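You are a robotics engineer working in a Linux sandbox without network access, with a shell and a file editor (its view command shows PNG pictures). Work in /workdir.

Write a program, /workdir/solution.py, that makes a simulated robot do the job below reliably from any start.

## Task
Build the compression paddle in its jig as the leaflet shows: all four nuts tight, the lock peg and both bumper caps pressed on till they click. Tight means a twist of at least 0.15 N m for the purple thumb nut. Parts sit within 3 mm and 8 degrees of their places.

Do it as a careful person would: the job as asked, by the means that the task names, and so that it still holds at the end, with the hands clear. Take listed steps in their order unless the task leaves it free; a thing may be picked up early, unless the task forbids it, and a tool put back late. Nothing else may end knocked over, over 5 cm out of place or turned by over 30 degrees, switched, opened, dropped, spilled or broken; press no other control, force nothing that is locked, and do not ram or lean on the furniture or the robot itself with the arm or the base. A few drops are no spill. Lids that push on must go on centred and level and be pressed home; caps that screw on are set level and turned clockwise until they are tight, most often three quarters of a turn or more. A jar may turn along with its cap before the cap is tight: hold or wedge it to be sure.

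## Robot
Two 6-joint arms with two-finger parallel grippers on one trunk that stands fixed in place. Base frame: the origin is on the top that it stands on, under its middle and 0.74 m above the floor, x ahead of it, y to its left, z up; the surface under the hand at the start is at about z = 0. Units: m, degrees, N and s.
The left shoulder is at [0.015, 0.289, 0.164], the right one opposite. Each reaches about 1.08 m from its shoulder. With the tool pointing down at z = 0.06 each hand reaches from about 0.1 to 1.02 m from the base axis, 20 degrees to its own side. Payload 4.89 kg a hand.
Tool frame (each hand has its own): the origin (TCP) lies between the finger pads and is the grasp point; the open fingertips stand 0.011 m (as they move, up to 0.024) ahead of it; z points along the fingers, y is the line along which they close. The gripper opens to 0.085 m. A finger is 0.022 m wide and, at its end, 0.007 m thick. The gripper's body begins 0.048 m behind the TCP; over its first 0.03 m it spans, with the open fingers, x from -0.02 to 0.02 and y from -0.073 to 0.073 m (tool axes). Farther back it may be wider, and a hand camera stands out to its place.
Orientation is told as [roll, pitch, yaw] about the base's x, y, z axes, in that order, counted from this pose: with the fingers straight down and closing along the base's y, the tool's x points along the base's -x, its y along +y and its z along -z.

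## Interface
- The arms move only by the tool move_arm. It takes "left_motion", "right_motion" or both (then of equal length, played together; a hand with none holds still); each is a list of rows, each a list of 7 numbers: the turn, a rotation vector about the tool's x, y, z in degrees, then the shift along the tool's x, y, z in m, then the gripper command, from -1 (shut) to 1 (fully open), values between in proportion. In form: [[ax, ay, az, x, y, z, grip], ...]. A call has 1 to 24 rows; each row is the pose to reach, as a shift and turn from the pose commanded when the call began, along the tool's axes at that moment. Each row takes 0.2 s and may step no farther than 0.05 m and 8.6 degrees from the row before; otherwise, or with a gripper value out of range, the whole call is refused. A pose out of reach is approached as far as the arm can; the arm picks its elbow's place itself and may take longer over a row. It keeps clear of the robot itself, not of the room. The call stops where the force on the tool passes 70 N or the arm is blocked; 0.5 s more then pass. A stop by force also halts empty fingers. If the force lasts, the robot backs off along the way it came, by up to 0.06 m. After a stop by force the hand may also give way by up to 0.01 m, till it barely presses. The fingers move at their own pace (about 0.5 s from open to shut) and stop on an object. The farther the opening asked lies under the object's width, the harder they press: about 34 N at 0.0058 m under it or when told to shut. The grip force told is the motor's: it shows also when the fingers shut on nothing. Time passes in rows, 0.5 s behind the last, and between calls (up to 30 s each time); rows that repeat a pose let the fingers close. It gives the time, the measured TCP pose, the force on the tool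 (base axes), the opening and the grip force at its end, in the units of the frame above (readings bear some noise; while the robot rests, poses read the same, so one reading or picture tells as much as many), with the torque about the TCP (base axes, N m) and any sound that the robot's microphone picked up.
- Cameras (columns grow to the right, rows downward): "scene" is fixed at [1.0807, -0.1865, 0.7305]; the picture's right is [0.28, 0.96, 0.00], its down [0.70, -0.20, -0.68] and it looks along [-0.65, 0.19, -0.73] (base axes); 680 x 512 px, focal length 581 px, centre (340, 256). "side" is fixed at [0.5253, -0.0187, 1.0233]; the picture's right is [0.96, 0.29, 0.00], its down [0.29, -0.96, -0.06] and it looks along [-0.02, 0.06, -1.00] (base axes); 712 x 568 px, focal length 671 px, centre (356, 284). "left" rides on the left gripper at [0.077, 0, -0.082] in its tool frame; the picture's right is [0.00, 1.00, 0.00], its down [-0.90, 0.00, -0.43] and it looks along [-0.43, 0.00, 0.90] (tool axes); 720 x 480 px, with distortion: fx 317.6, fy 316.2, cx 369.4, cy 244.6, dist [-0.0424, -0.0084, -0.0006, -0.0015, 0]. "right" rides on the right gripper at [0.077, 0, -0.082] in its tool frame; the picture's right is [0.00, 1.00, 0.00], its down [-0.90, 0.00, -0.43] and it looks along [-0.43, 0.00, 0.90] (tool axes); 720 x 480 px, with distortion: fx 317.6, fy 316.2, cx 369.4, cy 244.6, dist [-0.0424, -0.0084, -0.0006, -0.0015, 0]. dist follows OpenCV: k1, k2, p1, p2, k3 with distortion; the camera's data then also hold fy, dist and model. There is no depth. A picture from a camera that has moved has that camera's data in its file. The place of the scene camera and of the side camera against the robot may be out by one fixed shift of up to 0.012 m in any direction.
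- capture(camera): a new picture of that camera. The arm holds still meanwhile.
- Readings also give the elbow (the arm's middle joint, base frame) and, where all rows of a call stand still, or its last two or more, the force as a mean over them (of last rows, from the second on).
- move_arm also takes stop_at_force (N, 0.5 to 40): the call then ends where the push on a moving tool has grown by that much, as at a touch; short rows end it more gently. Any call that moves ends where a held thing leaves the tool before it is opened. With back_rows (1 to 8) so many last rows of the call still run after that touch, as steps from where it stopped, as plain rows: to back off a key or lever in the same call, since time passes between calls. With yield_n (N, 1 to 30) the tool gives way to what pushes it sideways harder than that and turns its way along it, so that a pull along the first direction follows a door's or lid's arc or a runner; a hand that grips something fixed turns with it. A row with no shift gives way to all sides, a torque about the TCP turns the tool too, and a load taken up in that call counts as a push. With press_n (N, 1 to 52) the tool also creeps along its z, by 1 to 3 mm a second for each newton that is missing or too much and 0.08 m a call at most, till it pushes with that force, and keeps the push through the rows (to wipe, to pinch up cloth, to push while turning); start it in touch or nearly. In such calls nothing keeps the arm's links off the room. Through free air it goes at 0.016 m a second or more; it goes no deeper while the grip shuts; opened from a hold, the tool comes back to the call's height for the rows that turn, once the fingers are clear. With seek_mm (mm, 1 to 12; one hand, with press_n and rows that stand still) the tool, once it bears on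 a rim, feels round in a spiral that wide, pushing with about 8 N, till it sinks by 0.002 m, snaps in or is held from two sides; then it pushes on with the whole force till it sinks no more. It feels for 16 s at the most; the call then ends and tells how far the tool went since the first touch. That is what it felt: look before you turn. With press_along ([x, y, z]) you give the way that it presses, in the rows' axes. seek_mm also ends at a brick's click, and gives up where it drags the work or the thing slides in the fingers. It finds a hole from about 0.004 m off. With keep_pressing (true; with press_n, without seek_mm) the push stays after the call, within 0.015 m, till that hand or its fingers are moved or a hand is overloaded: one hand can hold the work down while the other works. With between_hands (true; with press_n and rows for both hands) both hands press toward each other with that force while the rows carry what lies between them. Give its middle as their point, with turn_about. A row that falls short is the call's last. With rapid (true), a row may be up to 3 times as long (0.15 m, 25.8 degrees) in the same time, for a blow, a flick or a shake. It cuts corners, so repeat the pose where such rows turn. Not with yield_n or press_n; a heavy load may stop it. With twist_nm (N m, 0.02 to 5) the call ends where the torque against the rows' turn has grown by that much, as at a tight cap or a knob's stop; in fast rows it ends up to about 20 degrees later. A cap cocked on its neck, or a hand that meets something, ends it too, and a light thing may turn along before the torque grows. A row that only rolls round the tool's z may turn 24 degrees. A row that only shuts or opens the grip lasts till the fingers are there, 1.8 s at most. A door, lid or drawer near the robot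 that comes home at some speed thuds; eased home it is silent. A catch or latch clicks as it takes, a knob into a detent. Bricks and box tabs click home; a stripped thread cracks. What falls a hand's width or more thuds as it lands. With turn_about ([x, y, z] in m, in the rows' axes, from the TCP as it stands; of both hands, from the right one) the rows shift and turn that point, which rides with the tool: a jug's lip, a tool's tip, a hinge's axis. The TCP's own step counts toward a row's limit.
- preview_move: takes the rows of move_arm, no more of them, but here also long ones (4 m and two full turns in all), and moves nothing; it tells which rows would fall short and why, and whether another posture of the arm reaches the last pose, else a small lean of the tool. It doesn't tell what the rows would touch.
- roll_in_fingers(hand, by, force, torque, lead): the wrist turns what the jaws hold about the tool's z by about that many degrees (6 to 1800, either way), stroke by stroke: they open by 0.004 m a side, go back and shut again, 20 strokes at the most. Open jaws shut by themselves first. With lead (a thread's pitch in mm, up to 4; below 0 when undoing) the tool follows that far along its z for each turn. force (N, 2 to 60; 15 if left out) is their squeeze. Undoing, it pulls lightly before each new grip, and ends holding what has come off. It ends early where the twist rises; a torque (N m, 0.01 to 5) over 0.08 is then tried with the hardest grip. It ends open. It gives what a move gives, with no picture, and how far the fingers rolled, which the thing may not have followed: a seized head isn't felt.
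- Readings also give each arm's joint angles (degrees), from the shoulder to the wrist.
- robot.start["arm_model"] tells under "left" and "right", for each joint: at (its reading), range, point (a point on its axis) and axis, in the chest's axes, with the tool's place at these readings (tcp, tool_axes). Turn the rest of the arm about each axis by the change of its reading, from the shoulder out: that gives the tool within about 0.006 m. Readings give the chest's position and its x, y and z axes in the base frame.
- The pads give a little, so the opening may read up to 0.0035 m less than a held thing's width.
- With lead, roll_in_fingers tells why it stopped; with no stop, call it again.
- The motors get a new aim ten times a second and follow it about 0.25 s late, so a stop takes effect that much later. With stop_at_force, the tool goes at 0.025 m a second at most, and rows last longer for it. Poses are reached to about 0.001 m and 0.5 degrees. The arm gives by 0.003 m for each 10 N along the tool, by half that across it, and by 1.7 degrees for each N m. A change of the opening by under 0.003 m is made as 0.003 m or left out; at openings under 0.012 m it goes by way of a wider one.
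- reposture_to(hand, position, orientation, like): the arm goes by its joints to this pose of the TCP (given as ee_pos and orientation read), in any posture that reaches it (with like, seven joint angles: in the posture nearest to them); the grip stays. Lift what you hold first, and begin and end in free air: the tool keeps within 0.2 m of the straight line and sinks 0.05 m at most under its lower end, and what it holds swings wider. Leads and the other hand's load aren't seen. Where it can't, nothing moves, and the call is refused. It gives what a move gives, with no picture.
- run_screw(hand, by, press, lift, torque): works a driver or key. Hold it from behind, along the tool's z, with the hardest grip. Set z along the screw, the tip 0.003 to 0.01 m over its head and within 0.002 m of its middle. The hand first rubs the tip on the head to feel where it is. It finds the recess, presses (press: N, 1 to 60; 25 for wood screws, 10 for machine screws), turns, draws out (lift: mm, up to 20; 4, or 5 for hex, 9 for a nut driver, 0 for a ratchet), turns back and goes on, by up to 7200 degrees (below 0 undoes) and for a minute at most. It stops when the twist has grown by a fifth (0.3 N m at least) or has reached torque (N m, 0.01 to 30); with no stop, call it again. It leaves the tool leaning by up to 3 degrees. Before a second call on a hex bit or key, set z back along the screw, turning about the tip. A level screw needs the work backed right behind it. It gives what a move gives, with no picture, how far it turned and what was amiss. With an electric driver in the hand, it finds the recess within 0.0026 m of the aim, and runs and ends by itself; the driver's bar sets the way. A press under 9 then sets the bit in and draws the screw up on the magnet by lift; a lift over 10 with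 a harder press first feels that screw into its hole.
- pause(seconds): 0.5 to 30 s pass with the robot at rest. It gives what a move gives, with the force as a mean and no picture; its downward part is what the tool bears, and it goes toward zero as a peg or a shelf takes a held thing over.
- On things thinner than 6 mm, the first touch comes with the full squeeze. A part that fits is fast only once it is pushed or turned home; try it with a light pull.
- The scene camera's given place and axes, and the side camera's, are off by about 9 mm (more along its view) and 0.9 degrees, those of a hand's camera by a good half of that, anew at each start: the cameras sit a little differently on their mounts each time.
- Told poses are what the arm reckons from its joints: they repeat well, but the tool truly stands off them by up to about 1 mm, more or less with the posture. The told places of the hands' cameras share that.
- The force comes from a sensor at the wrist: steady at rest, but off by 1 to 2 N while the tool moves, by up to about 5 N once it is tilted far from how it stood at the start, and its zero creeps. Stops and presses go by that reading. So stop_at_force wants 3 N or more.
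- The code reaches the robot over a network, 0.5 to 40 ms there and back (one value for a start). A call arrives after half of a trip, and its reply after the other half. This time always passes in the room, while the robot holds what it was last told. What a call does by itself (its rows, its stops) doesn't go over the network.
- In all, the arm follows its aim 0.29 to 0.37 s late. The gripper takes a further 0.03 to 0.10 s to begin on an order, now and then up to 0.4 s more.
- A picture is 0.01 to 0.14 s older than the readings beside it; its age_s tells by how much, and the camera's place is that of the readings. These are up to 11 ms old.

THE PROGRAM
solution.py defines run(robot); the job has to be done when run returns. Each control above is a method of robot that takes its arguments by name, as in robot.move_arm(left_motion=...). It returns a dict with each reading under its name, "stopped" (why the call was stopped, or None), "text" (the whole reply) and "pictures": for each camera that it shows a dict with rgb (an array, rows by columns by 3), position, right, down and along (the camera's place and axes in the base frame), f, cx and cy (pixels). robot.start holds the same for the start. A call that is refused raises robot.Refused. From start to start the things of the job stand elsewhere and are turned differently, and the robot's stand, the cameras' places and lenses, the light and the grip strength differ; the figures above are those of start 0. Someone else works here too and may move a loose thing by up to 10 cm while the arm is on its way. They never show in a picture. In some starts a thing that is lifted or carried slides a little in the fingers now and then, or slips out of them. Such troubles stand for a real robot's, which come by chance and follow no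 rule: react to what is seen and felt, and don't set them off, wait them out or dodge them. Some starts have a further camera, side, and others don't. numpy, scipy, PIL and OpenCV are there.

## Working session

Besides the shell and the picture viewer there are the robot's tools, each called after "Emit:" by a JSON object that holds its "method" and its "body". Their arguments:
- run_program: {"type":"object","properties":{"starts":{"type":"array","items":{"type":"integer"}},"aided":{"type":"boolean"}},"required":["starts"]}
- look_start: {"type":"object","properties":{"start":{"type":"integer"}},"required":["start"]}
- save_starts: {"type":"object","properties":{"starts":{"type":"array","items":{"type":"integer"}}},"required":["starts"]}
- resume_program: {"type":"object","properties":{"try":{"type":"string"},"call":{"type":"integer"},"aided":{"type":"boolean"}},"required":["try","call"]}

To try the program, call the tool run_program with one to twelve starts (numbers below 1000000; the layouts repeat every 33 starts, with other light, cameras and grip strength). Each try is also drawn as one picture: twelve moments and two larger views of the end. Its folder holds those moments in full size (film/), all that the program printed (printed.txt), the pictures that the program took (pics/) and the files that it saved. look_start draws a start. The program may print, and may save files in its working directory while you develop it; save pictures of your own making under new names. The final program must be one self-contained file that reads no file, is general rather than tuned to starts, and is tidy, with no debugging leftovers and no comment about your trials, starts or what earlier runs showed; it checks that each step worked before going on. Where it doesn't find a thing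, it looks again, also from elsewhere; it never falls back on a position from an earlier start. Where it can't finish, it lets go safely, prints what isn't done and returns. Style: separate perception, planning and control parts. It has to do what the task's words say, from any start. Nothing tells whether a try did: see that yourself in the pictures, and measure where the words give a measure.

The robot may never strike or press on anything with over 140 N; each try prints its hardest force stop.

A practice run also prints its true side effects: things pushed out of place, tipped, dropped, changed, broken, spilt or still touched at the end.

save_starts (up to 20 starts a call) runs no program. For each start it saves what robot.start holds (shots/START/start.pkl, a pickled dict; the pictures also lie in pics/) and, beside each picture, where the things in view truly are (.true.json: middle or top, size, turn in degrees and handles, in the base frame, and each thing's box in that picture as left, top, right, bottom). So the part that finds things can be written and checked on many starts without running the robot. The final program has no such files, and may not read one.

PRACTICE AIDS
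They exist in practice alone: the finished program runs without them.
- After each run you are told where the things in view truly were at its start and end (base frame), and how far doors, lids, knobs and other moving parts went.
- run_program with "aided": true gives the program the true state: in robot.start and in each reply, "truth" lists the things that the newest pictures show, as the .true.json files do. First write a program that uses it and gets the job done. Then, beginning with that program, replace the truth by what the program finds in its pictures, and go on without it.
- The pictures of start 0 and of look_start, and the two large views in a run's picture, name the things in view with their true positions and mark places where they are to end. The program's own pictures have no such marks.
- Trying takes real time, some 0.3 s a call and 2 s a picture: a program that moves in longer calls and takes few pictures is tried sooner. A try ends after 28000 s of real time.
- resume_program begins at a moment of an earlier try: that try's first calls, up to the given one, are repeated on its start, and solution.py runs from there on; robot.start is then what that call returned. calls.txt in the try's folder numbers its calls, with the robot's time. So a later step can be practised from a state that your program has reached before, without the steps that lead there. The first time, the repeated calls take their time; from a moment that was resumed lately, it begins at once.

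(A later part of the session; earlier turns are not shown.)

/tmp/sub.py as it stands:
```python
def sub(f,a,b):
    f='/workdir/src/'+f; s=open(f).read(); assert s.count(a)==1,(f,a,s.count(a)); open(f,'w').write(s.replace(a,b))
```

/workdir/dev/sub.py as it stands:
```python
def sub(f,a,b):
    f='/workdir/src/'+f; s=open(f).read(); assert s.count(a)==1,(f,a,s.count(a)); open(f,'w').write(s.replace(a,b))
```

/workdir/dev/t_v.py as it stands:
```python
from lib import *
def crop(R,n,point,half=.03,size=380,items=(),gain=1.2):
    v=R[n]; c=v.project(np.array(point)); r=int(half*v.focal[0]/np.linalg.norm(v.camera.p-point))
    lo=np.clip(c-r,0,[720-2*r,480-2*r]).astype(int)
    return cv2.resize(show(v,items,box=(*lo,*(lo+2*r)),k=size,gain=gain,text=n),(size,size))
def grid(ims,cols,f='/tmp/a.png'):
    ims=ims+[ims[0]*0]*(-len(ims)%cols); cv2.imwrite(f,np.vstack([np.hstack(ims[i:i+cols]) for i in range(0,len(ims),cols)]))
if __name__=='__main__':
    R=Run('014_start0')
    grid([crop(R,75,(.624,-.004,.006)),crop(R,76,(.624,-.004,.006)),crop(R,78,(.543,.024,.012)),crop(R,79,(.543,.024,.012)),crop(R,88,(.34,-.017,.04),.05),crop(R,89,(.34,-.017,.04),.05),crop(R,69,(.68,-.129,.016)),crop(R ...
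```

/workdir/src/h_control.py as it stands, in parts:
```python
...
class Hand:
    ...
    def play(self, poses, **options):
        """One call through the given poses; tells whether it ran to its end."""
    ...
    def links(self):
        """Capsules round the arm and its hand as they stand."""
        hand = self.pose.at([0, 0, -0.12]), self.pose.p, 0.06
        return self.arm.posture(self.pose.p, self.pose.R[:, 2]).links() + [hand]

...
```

```bash
cd /workdir
grep "NO\|LOOP\|MISSING" /tmp/plan_[ab].txt; cat dev/t_stress.py; cat dev/t_mv.py | head -30
```

```text
/tmp/plan_b.txt:32 14s nut*[t15 h3 s0 tip0 b8 8/20] lock peg*[t-15 h2 s0 tip0 b6 20/20] cap*[t45 h3 s0 tip0 b7 1/12] NOROUTE[True, False, True] cap*[t0 h3 s5 tip0 b6 4/20]
from t_v import *
import time
def setup(run):
    R=Run(run); B=R.bench('cup'); st=pickle.load(open(R.f+'/start.pkl','rb'))
    arm,other=Linkage(st,'left'),Linkage(st,'right'); P=other.parked(); OL=other.posture(P.p,P.R[:,2]).links()+[(P.at([0,0,-.12]),P.p,.06)]
    B.loose=B.parts[:-1]; c=B.clutter.copy(); c[:,2]=np.minimum(c[:,2],.06); B.clutter=c
    return B,arm,OL
def displace(B,part,arm,OL,rng,gap=.006):
    room=Room(arm,B,OL,part)
    for _ in range(60):
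        d=heading(rng.uniform(0,360))*rng.uniform(.04,.1); pose=part.pose.shifted(d); pts=pose.at(part.kind.shape.skin)[:,:2]
        if room.floor_plan.query(pts)[0].min()<gap or not all(B.on_table(x,.015) for x in pts[::20]): continue
        if flat_distance(pose.p,arm.base)<.13: continue
        y=B.leaflet.local(padded(pts,0))
        if ((np.abs(y[:,0])<.215)&(y[:,1]<.005)).any(): continue
        if part.kind is not JIG: pose=pose.raised(B.floor(Part(part.kind,pose).centre)-part.bottom)
        elif any(np.all(np.abs(t.local(pose.p)[:2])<(.11,.14)) for t in B.trays): continue
        part.pose=pose; return True
def sim(run,seed,jig,parts):
    rng=np.random.default_rng(seed); B,arm,OL=setup(run); out=[]; t0=time.time()
    if jig: displace(B,B.built['jig'],arm,OL,rng)
    now=arm.pose(B.jig.p+UP*.14,-UP,0)
    for step in STEPS:
        c=[p for p in B.loose if p.kind is step.kind]
        if not c: out.append(step.name+' MISSING'); B.built[step.name]=Part(step.kind,step.seat(B)); continue
        part=min(c,key=lambda p:flat_distance(p.centre,B.jig.p))
        if parts: displace(B,part,arm,OL,rng)
        for k in range(5):
            room=Room(arm,B,OL,part); tr=Planner(room,now,[]).plan(part,step); where='%s r%.2f t%.0f'%(np.round(part.centre[:2]*1000),flat_distance(part.centre,arm.base),part.pose.tilt)
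            if tr is None: out.append(f'{step.name} NOPLAN {where};'); break
            g=tr.grasp; full=Room(arm,B,OL); vp=full.viewpoint(part.centre,now,0.085,[],g.tool)
            place=tr.goal@g.held.inverse(); hov=place.raised(step.entry+.015 if tr.final else .03)
            rt=lambda room,*a:room.route(*a) or room.route(*(a+(None,))[:4],NARROW_GAP)
            r=[vp and rt(full,now,vp,FULL_OPENING),vp and (rt(full,vp,g.tool.raised(HOVER),FULL_OPENING) or rt(full,vp,g.tool.raised(HOVER),g.opening)),rt(room,g.tool.raised(HOVER),hov,g.width,Part(part.kind,g.held))]
            if not all(r): out.append(f'{step.name} NOROUTE{[int(bool(x)) for x in r]} vp{int(bool(vp))} {where};')
            now=place.raised(HOVER); part.pose=tr.goal
            if tr.final: break
        else: out.append(step.name+' LOOP '+where)
        B.loose.remove(part); B.built[step.name]=Part(step.kind,step.seat(B))
    if out: print(run,seed,'jig',np.round(B.jig.p[:2]*1000),'%.0fs'%(time.time()-t0),' '.join(out),flush=True)
if __name__=='__main__':
    runs=sorted(f.split('/')[-2] for f in glob.glob('/workdir/runs/02[245]_start*/log.txt'))
    for i,run in enumerate(runs): sim(run,int(sys.argv[1])+i,int(sys.argv[2]),int(sys.argv[3]))
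    print('done',len(runs))
import pickle,glob,sys,numpy as np
for f in sorted(glob.glob('/workdir/runs/0*_start*/shots.pkl')):
    try: S=pickle.load(open(f,'rb'))
    except Exception as e: continue
    last={}
    for n,s in enumerate(S):
        for t in s['truth'] or []:
            k=t['name']; c=np.array(t['centre'])
            if any(w in k for w in('jig','tray','leaflet')):
                if k in last and np.linalg.norm(c-last[k])>.004: print(f.split('/')[-2],n,s['who'],'%.0f'%s['t'],k,last[k],c,'tool',np.round(S[n-1]['p'],2),np.round(s['p'],2))
                last[k]=c
```

```bash
cd /workdir && ls && wc -l src/*.py
```

```text
dev
pics
runs
shots
solution.py
src
start0
    15 src/0_head.py
    85 src/a_geometry.py
   196 src/b_shapes.py
    59 src/bb_colour.py
   156 src/c_view.py
   133 src/d_parts.py
   182 src/e_fit.py
   268 src/f_bench.py
   107 src/g_arm.py
   360 src/gg_room.py
   125 src/h_control.py
   411 src/i_job.py
  2097 total
```

```bash
cd /workdir && cat src/g_arm.py src/gg_room.py
```

```text
# ---------------------------------------------------------------------------
# Planning: an arm's reach, and the room that it needs
# ---------------------------------------------------------------------------
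FULL_OPENING = 0.085
ROLL_LIMIT = 168.0
FOLD_LIMIT = 140.0  # turned farther sideways, the hand folds against its own wrist


class Linkage:
    """One arm in its elbow-up posture; the tool hangs beyond the wrist, unless that is `flipped`."""

    def __init__(self, start, side):
        model = start["arm_model"][side]
        point = np.array(model["point"]) + start["chest position"]
        tcp, across = np.array(model["tcp"]) + start["chest position"], np.array(model["axis"][1])
        self.sign = 1 if side == "left" else -1
        self.base, self.ranges = point[0], np.array(model["range"])
        self.shoulder_offset, self.elbow_offset, self.wrist_offset = (
            abs((point[i] - point[0]) @ across) for i in (1, 3, 5))
        self.upper, self.fore = (np.linalg.norm(np.cross(point[b] - point[a], across)) for a, b in ((1, 3), (3, 4)))
        self.wrist = abs((point[6] - point[5]) @ np.array(model["axis"][5]))
        self.tool = abs((tcp - point[5]) @ np.array(model["axis"][6]))
        self.flipped = start[f"{side}_joint angles"][5] < 0

    def posture(self, position, pointing):
        return Posture(self, np.asarray(position, float), np.asarray(pointing, float))

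    def roll(self, pose):
        """How far the last joint stands from the middle of its range."""
        rest = self.posture(pose.p, pose.R[:, 2]).rest_axes
        return bearing(rest.T @ pose.R[:, 0])

    def pose(self, position, pointing, roll):
        return Pose(position, self.posture(position, pointing).rest_axes @ turn(UP, roll))

    def line(self, start, goal, pace, turn_pace):
        """Poses along a straight line, with the tool turned the way that keeps the last joint in its range."""
        rolls = self.roll(start), self.roll(goal)

        def between(share):
            return self.pose(start.p + share * (goal.p - start.p),
                             unit(start.R[:, 2] + share * (goal.R[:, 2] - start.R[:, 2])),
                             rolls[0] + share * (rolls[1] - rolls[0]))

        fine = [between(share) for share in np.linspace(0, 1, 13)]
        sharpest = 12 * max(a.angle_to(b) for a, b in zip(fine, fine[1:]))
        count = max(1, int(np.ceil(max(np.linalg.norm(goal.p - start.p) / pace, sharpest / turn_pace))))
        return [between(i / count) for i in range(1, count + 1)]

    def parked(self):
        """High over its own shoulder, leaning away from the bench."""
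        ahead = heading(-self.sign * 14)
        inward = -self.sign * np.cross(UP, ahead)
        return self.pose(self.base * (1, 1, 0) + 0.22 * ahead + self.wrist_offset * inward + 0.56 * UP, -UP, 0)


class Posture:
    """Where an arm's joints are while its tool is at a position and points a given way."""

    def __init__(self, arm, position, pointing):
        self.arm, self.pointing = arm, pointing
        self.hub = position - arm.tool * pointing
        radius = flat_distance(self.hub, arm.base)
        self.swing = bearing(self.hub - arm.base) + arm.sign * np.degrees(np.arcsin(min(1, arm.wrist_offset / radius)))
        ahead, left = heading(self.swing), heading(self.swing + 90)
        self.inward = -arm.sign * left
        self.outward = unit(np.cross(pointing, left))
        self.rest_axes = np.c_[-self.outward, np.cross(self.outward, pointing), pointing]
        self.wrist = self.hub + (1 if arm.flipped else -1) * arm.wrist * self.outward
        out, up = (self.wrist - arm.base) @ ahead, self.wrist[2] - arm.base[2]
        span = np.hypot(out, up)
        self.bend, lift = (float(np.degrees(np.arccos(np.clip(cosine, -1, 1)))) for cosine in (
            (span ** 2 - arm.upper ** 2 - arm.fore ** 2) / (2 * arm.upper * arm.fore),
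            (span ** 2 + arm.upper ** 2 - arm.fore ** 2) / (2 * arm.upper * span)))
        self.lean = 90 - np.degrees(np.arctan2(up, out)) - lift
        self.elbow = arm.base + arm.upper * (turn(left, self.lean) @ UP)
        self.reachable = radius > arm.wrist_offset + 0.05 and out > 0.02 and 18 < self.bend < 156.5

    def joints(self, roll):
        """The seven joint readings of this posture."""
        arm = self.arm
        drop = np.degrees(np.arctan2(self.outward[2], self.outward @ heading(self.swing)))
        sideways = np.degrees(np.arccos(self.pointing @ self.inward))
        return [-arm.sign * self.swing, self.lean, 0.0, self.bend, self.lean + self.bend + drop, sideways,
                -arm.sign * roll]

    def allows(self, roll):
        joints = np.array(self.joints(roll))[[0, 1, 4, 5]]
        low, high = self.arm.ranges[[0, 1, 4, 5]].T
        within = bool(np.all((joints > low + 4) & (joints < high - 4)))
        return self.reachable and within and abs(roll) <= ROLL_LIMIT and joints[-1] < FOLD_LIMIT

    def links(self):
        """Capsules (end, end, radius) round the links, from the foot to the flange."""
        arm, inward = self.arm, self.inward
        shoulder, forearm = arm.shoulder_offset * inward, arm.elbow_offset * inward
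        wrist_end = self.wrist - arm.wrist_offset * inward
        return [(arm.base * (1, 1, 0), arm.base + 0.02 * UP, 0.070),
                (arm.base, arm.base + 1.1 * shoulder, 0.062),
                (arm.base + shoulder, self.elbow + shoulder, 0.058),
                (self.elbow + forearm, self.elbow + 1.1 * shoulder, 0.060),
                (self.elbow + forearm, wrist_end + forearm, 0.042),
                (wrist_end - 0.012 * inward, self.wrist, 0.044),
                (self.wrist - 0.015 * self.outward, self.hub, 0.044),
                (self.hub - 0.015 * self.pointing, self.hub + (arm.tool - 0.115) * self.pointing, 0.044)]


TRUNK = Shape(("grey", Cylinder(0, 0, 56, (0, 70))), ("dark", Box((-140, 72), (-36, 36), (60, 112))),
              ("dark", Cylinder(-10, 0, 30, (112, 600))), spacing=10.0)
HAND_CAMERA = Box((35, 105), (-25, 25), (-125, -65))
AMPLE_GAP, TRAVEL_GAP, NARROW_GAP, LEAST_GAP = 20 * MM, 8 * MM, 3 * MM, 1.2 * MM
OWN_MARGIN = 22 * MM  # further room between the hand and its own arm
SLIDE = 6 * MM  # room is kept for a load that slides down in the fingers


def beads(links):
    """Balls (x, y, z, radius) that fill the capsules."""
    return np.array([(*point, radius + 2 * MM) for a, b, radius in links
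                     for point in np.linspace(a, b, int(np.linalg.norm(b - a) / 0.025) + 2)])


@lru_cache(None)
def hand_boxes(opening):
    return Shape(*gripper(opening).pieces, ("black", HAND_CAMERA)).bounds


def box_gap(balls, pose, lows, highs):
    """The least distance between the balls and boxes that stand in the pose's frame."""
    points, reach = pose.local(balls[:, :3]), balls[:, 3:] + AMPLE_GAP
    near = np.all((points > lows.min(0) - reach) & (points < highs.max(0) + reach), 1)
    if not near.any():
        return AMPLE_GAP
    outside = np.maximum(np.maximum(lows[:, None] - points[near], points[near] - highs[:, None]), 0)
    return float((np.sqrt((outside ** 2).sum(-1).min(0)) - balls[near, 3]).min())


class Room:
    """The space that one arm may use: all but the things on the bench, the trunk and the other arm."""

    def __init__(self, arm, bench, other_links, but=None):
        self.arm, self.bench = arm, bench
        low = [part.pose.at(part.kind.shape.skin) for part in bench.parts if part is not but]
        low += [tray.at(TRAY_RIM.skin) for tray in bench.trays]
        groups = [padded(np.concatenate([np.zeros((0, 3))] + low), 0.0), padded(TRUNK.skin, 4 * MM),
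                  padded(bench.clutter, 20 * MM), padded(beads(other_links)[:, :3], 0.08)]
        groups += [padded(pose.at(shape.skin), 7 * MM) for shape, pose in bench.screens]
        self.balls = np.concatenate(groups)
        self.floor_plan = cKDTree(self.balls[self.balls[:, 2] < 0.2, :2])
        self.trees = [(cKDTree(group[:, :3]), group[0, 3]) for group in groups if len(group)]

    def gap(self, tool, opening, load=None):
        """How much room is left round the arm and its load, up to AMPLE_GAP; below zero if the pose is impossible."""
        posture = self.arm.posture(tool.p, tool.R[:, 2])
        if not posture.allows(bearing(posture.rest_axes.T @ tool.R[:, 0])):
            return -1.0
        links = posture.links()
        moving, own = beads(links[2:]), beads(links[:6]) + (0, 0, 0, OWN_MARGIN)
        gaps = [(tree.query(moving[:, :3], distance_upper_bound=radius + 0.09)[0] - moving[:, 3]).min()
                - radius - 4 * MM for tree, radius in self.trees]
        gaps += [(moving[:, 2] - moving[:, 3]).min() - 10 * MM, tool.at(HAND_CAMERA.corners())[:, 2].min() - 8 * MM]
        balls = np.concatenate([self.balls, own])
        gaps.append(box_gap(balls, tool, *hand_boxes(round(opening, 3))))
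        if load:
            gaps += [box_gap(balls, (tool @ load.pose).raised(-sag), *load.kind.shape.bounds) for sag in (0, SLIDE)]
        return min(AMPLE_GAP, *gaps)

    def route(self, start, goal, opening, load=None, margin=TRAVEL_GAP):
        """The poses to pass on the lowest way to the goal that keeps the margin, or None."""
        ends = [(pose.p, max(self.gap(pose, opening, load), -0.01) - 1 * MM) for pose in (start, goal)]

        def clear(vias):
            for a, b in zip([start] + vias, vias):
                for pose in self.arm.line(a, b, 0.015, 8.0):
                    wanted = min(margin, *(gap + 0.15 * np.linalg.norm(pose.p - p) for p, gap in ends))
                    if self.gap(pose, opening, load) < wanted:
                        return False
            return True

        if clear([goal]):
            return [goal]
        roll = (self.arm.roll(start) + self.arm.roll(goal)) / 2
        for open_place in (self.bench.jig.p, self.arm.base + 0.28 * heading(-self.arm.sign * 30)):
            for rise in (0.0, 0.015, 0.03, 0.05, 0.08, 0.12, 0.17, 0.24):
                height = min(start.p[2], goal.p[2]) + rise
                up, over = (pose.at_height(max(pose.p[2], height)) for pose in (start, goal))
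                hub = self.arm.pose(open_place, -UP, roll).at_height(height)
                for vias in ([up, over], [up, hub, over], [hub]):
                    if clear(vias + [goal]):
                        return vias + [goal]
        return None

    def viewpoint(self, point, now, distance, earlier, then=None):
        """A pose from which the camera sees the point, from another side than in the `earlier` poses or `then`."""
        def cost(pose, tilt):
            alike = sum(weight for other, weight in others if pose.R[:2, 0] @ other.R[:2, 0] > 0.35)
            turning = sum(abs(self.arm.roll(pose) - self.arm.roll(end)) for end in (now, then) if end)
            return 6 * abs(tilt) + 400 * alike + turning

        others = [(pose, 0.6 ** age) for age, pose in enumerate(reversed(earlier + [then] * bool(then)))]
        options = []
        for tilt, yaw in product((0, -25, 25, 45), YAWS):
            axes = leaning(yaw, tilt)
            pose = Pose(point - axes[:, 2] * distance, axes)
            options.append((cost(pose, tilt), pose))
        for _, pose in sorted(options, key=lambda option: option[0]):
            if self.gap(pose, FULL_OPENING) >= TRAVEL_GAP:
                return pose
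        return None

    def has_room_for(self, part):
        footprint = part.pose.at(part.kind.shape.skin)[::3, :2]
        return self.floor_plan.query(footprint)[0].min() > 8 * MM and all(
            self.bench.on_table(xy, 0.02) for xy in part.pose.at(part.kind.shape.corners)[::4])

    def free_spots(self, near, radius):
        """Level spots with this much room, within easy reach, the nearest first."""
        grid = patch(*((c - 0.36, c + 0.36) for c in self.bench.jig.p[:2]), 0.012)
        reach = np.linalg.norm(grid - self.arm.base[:2], axis=1)
        room = self.floor_plan.query(grid)[0]
        cost = np.linalg.norm(grid - near[:2], axis=1) - 3 * np.minimum(room, radius + 0.025)
        cost[(room < radius) | (reach < 0.34) | (reach > 0.8)] = np.inf
        while np.isfinite(cost.min()):
            spot = grid[cost.argmin()]
            if self.bench.on_table(spot, radius + 0.03):
                cost[np.linalg.norm(grid - spot, axis=1) < 0.035] = np.inf
                yield spot
            else:
                cost[cost.argmin()] = np.inf


# ---------------------------------------------------------------------------
# Planning: grasps and transfers
# ---------------------------------------------------------------------------
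YAWS = range(0, 360, 15)
FINGER_HALF_WIDTH = 11.0
HOVER = 0.06
GOOD_GAP, GOOD_BITE, LEAST_BITE = 5 * MM, 6 * MM, -2 * MM
# For an upright part, as {choice: cost}: fingertips over its foot (mm), shift (mm), turn (degrees). The peg is put on
# by its head, so that its foot can swing onto the post without cocking it much.
HOLDS = {
    CUP: ({14: 0, 20: 2}, {0: 0}, {0: 0, 15: 0.2, -15: 0.2, 30: 0.4, -30: 0.4, 45: 0.8, -45: 0.8}),
    BLOCK: ({10: 0, 16: 2}, {0: 0, 12: 3, -12: 3}, {0: 0}),
    ARM: ({2.5: 0, 9: 8}, {0: 0, 18: 3, -18: 3}, {0: 0}),
    NUT: ({3: 0, 9.5: 4}, {0: 0, 4: 2, -4: 2}, None),
    CAP: ({3: 0, 9.5: 4}, {0: 0, 5: 2, -5: 2}, None),
    PEG: ({17: 0, 5: 1, 9.5: 2}, {0: 0, 5: 2, -5: 2}, None),
    RED_PIN: ({14: 0}, {0: 0, 6: 2, -6: 2}, None),
    YELLOW_PIN: ({14: 0}, {0: 0, 6: 2, -6: 2}, None),
}
SLACKS = {12: 0, 7: 2}
TILTS = {0: 0, -15: 3, 15: 3, -30: 4, 30: 4, 45: 6, 55: 8}
STEEPEST_TILT, EASY_BEND = 70, 148


def leaning(yaw, tilt):
    """The tool's axes, leaning about the line along which it closes; a positive tilt lifts the camera's side."""
    return turn(UP, yaw) @ turn(Y_AXIS, tilt) @ FINGERS_DOWN


class Grasp:
    """A way to take a part where it is.

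    The closed fingertips end `height` over its underside and `shift` beside its middle, and open `slack` wider than
    `width` (mm). The part is to be turned over by `tip` degrees about the line along which the fingers close.
    """

    def __init__(self, part, cost, yaw, tilt, height, shift, width, slack, tip=0):
        self.part, self.cost, self.tip = part, cost * MM, tip
        self.yaw, self.tilt, self.height, self.shift = yaw, tilt, height, shift
        self.width, self.opening = width, width + slack * MM

    @cached_property
    def tool(self):
        lean, axes = FINGER_HALF_WIDTH * np.sin(np.radians(self.tilt)), leaning(self.yaw, self.tilt)
        offset = heading(self.yaw) * (self.shift - lean) + UP * (self.height + abs(lean))
        tips = np.r_[self.part.centre[:2], self.part.bottom] + offset * MM
        return Pose(tips - axes[:, 2] * fingertip_reach(self.width), axes)

    @property
    def held(self):
        """The part's pose in the tool's frame."""
        return self.tool.inverse() @ self.part.pose

    @property
    def bite(self):
        """How far within the edge of the pads a round part is pressed."""
        if not self.part.kind.radius or self.plain:
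            return GOOD_BITE
        across, _, ahead = self.held.at(np.outer(self.part.kind.waist, UP)).T
        return np.minimum(FINGER_HALF_WIDTH * MM - np.abs(across), fingertip_reach(self.width) - ahead).max()

    @property
    def plain(self):
        """Upright, centred and at the height that suits the part best."""
        return self.part.upright and self.tilt == self.shift == HOLDS[self.part.kind][0][self.height] == 0


def carrying_grasps(part):
    """Grasps that keep the part's attitude."""
    kind = part.kind
    heights, shifts, turns = HOLDS[kind]
    if part.lying:
        top = bearing(part.pose.R[:, 2])
        heights, shifts = {2: 0, 9.5: 4}, {0: 0, 4: 0.5, -4: 0.5, 7: 1, -7: 1}
        spans = [(top + yaw, kind.height if yaw % 180 else kind.width, yaw % 180 / 45) for yaw in range(0, 360, 90)]
    elif kind.radius:
        spans = [(yaw, kind.width, 0) for yaw in YAWS]
    else:
        spans = [(part.pose.yaw + yaw + flip, kind.width, cost) for yaw, cost in turns.items() for flip in (0, 180)]
    slacks = {5: 0} if kind is CUP else SLACKS
    return [Grasp(part, cost + TILTS[tilt] + heights[height] + shifts[shift] + slacks[slack],
                  yaw, tilt, height, shift, width, slack)
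            for (yaw, width, cost), tilt, height, shift, slack in product(spans, TILTS, heights, shifts, slacks)]


def turning_grasps(part):
    """Grasps that stand a lying part up, or lay one down that stands on its head."""
    kind = part.kind
    if not part.lying:
        return [Grasp(part, cost, yaw, 60, 2.5, 16.5 - kind.radius / MM, kind.width, slack, -90)
                for yaw in YAWS for slack, cost in SLACKS.items()]
    foot = bearing(-part.pose.R[:, 2])
    return [Grasp(part, cost + extra, foot + flip, tilt, 1.5, kind.height / MM / 2 + shift, kind.width, slack,
                  min(part.pose.tilt, STEEPEST_TILT - tilt))
            for flip in ((0,) if kind.two_ended else (0, 180))
            for tilt, shift, extra in ((-30, -17.5, 0), (-30, -13.5, 3), (-20, -16.5, 2), (-20, -13, 5))
            for slack, cost in SLACKS.items()]


class Transfer:
    """A grasp, and the pose in which its part is to be let go: in its seat (`final`), or on a free spot."""

    def __init__(self, grasp, goal, final=False):
        self.grasp, self.goal, self.final = grasp, goal, final


class Planner:
    """Plans how a part gets to its seat from the tool's pose `now`; `barred` are tool poses that have failed."""

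    def __init__(self, room, now, barred):
        self.room, self.now, self.barred = room, now, barred

    def access(self, tool, width, opening):
        """The least gap while the fingers come down to the tool's pose and close, or open and go up."""
        gap = self.room.gap(tool, width)
        for height in (0.0, HOVER, 0.012, 0.03):
            if gap >= LEAST_GAP:
                gap = min(gap, self.room.gap(tool.raised(height), opening))
        return gap

    def penalty(self, tool):
        return 20 * MM * sum(flat_distance(tool.p, bad.p) < 0.008 and tool.angle_to(bad) < 20 for bad in self.barred)

    def usable(self, grasps):
        """The grasps for which there is room, the best first."""
        def cost(grasp):
            return grasp.cost + abs(wrap(grasp.yaw + 180 - self.now.yaw)) / 200 * MM

        waiting = []
        for grasp in sorted(grasps, key=cost):
            while waiting and waiting[0][0] <= cost(grasp):
                yield waiting.pop(0)[1]
            if grasp.bite > LEAST_BITE and (gap := self.access(grasp.tool, grasp.width, grasp.opening)) >= LEAST_GAP:
                risk = max(0.0, GOOD_GAP - gap) + 2 * max(0.0, GOOD_BITE - grasp.bite) + self.penalty(grasp.tool)
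                waiting.append((cost(grasp) + risk, grasp))
                waiting.sort(key=lambda entry: entry[0])
        yield from (grasp for _, grasp in waiting)

    def best_of(self, tools, width, opening, sweep=(0,), near=None):
        """The index of the tool pose with the most room and the least turning, or None."""
        arm, losses = self.room.arm, []
        for tool in tools:
            gap = self.access(tool, width, opening)
            for roll in sweep:
                if gap >= LEAST_GAP and roll:
                    gap = min(gap, self.room.gap(tool @ Pose(R=turn(UP, roll)), opening))
            turning = abs(arm.roll(tool) - arm.roll(near or self.now)) / 200 * MM
            losses.append(max(0.0, GOOD_GAP - gap) + turning + self.penalty(tool) if gap >= LEAST_GAP else np.inf)
        return int(np.argmin(losses)) if np.isfinite(min(losses)) else None

    def to_seat(self, part, step, tries):
        seats = [step.seat(self.room.bench) @ Pose(R=turn(UP, yaw)) for yaw in step.turns]
        grasps = [grasp for grasp in carrying_grasps(part) if grasp.plain or not part.kind.radius]
        for grasp in islice(self.usable(grasps), 2 if part.kind.radius else tries):
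            tools = [seat @ grasp.held.inverse() for seat in seats]
            best = self.best_of(tools, grasp.width, grasp.opening, step.sweep, grasp.tool)
            if best is not None:
                return Transfer(grasp, seats[best], final=True)
        return None

    def to_free_spot(self, grasp, step, near):
        """Where to set the part down so that it can be taken again in a better way."""
        part, kind = grasp.part, grasp.part.kind
        for spot in islice(self.room.free_spots(near, kind.width / 2 + 0.026), 12):
            for spin in sorted(YAWS, key=lambda yaw: abs(wrap(yaw))):
                turned = Part(kind, Pose(R=turn(UP, spin) @ turn(grasp.tool.R[:, 1], grasp.tip) @ part.pose.R))
                shift = np.r_[spot - turned.centre[:2], self.room.bench.floor(spot) - turned.bottom]
                rested = Part(kind, turned.pose.shifted(shift))
                tool = rested.pose @ grasp.held.inverse()
                cramped = self.room.arm.posture(tool.p, tool.R[:, 2]).bend > EASY_BEND
                if cramped or self.penalty(tool) or not self.room.has_room_for(rested):
                    continue
                if self.access(tool, grasp.width, grasp.opening) < NARROW_GAP:
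                    continue
                onward = (self.to_seat(rested, step, 6) if rested.upright
                          else next(self.usable(turning_grasps(rested)), None))
                if onward and self.room.route(grasp.tool.raised(HOVER), tool.raised(HOVER / 2), grasp.width,
                                              Part(kind, grasp.held)):
                    return Transfer(grasp, rested.pose)
        return None

    def plan(self, part, step):
        """The next transfer of a part on its way to the step's seat, or None."""
        if part.upright and (direct := self.to_seat(part, step, 30)):
            return direct
        for grasps in ([] if part.upright else turning_grasps(part), carrying_grasps(part)):
            for grasp in islice(self.usable(grasps), 6):
                if transfer := self.to_free_spot(grasp, step, part.centre):
                    return transfer
        return None


# ---------------------------------------------------------------------------
# Planning: the steps of the leaflet
# ---------------------------------------------------------------------------
class Step:
    """One part to put in. Its seat lies at `offset` (mm) in the frame of its base, or of both its bases.

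    On its way down it meets the work `entry` mm over the seat, and rests `rest` mm over it till it is fastened. It is
    in if it stops within `leeway` of that; a nut or the peg is in at any touch, as only its stud or post can stop it.
    A `snug` part may have to be felt in.
    """

    def __init__(self, name, kind, bases, offset, entry, rest=0.0):
        self.name, self.kind, self.bases = name, kind, bases
        self.offset, self.entry, self.rest = Pose(np.array(offset) * MM), entry * MM, rest * MM
        self.turns = YAWS if kind.radius else (0,) if kind.two_ended else (0, 180)
        self.sweep = range(-120, 121, 30) if kind is NUT else (0,)
        self.leeway = (9 if kind in (NUT, PEG) else 2.5) * MM
        self.snug, self.pressed = kind in (CAP, RED_PIN, YELLOW_PIN), kind in (PEG, CAP)

    def seat(self, bench):
        first, *others = (bench.built[name].pose @ self.offset for name in self.bases)
        if not others:
            return first
        along = first.p - others[0].p
        return Pose.level((first.p + others[0].p) / 2 - unit(along) * np.mean(ARM_HOLES) * MM, bearing(along))

    def push(self, bench):
        """The direction of a press. On an arm's free end it leans inward, as a straight push would tip the work up."""
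        inward = unit((bench.jig.at([0, -0.02, 0]) - self.seat(bench).p) * (1, 1, 0))
        return unit(0.55 * inward - UP) if self.kind is CAP else -UP


NAMED_SIDES = {"left": -1, "right": 1}
STEPS = (
    Step("cup", CUP, ["jig"], (0, -43, 10), 7),
    Step("block", BLOCK, ["jig"], (0, 57, 10), 9.5),
    *(Step(f"{side} arm", ARM, ["block", "cup"], (60 * s, 0, 28), 18) for side, s in NAMED_SIDES.items()),
    *(Step(f"{side} nut on the {base}", NUT, [base], (60 * s, 0, 40), 6, 6)
      for base in ("block", "cup") for side, s in NAMED_SIDES.items()),
    Step("yellow pin", YELLOW_PIN, ["block"], (30, 0, 17), 11),
    Step("red pin", RED_PIN, ["block"], (-30, 0, 17), 11),
    Step("lock peg", PEG, ["block"], (0, 0, 28), 8, 7.5),
    *(Step(f"{side} cap", CAP, [f"{side} arm"], (ARM_POST, 0, 12), 8, 1.2) for side in NAMED_SIDES))
```

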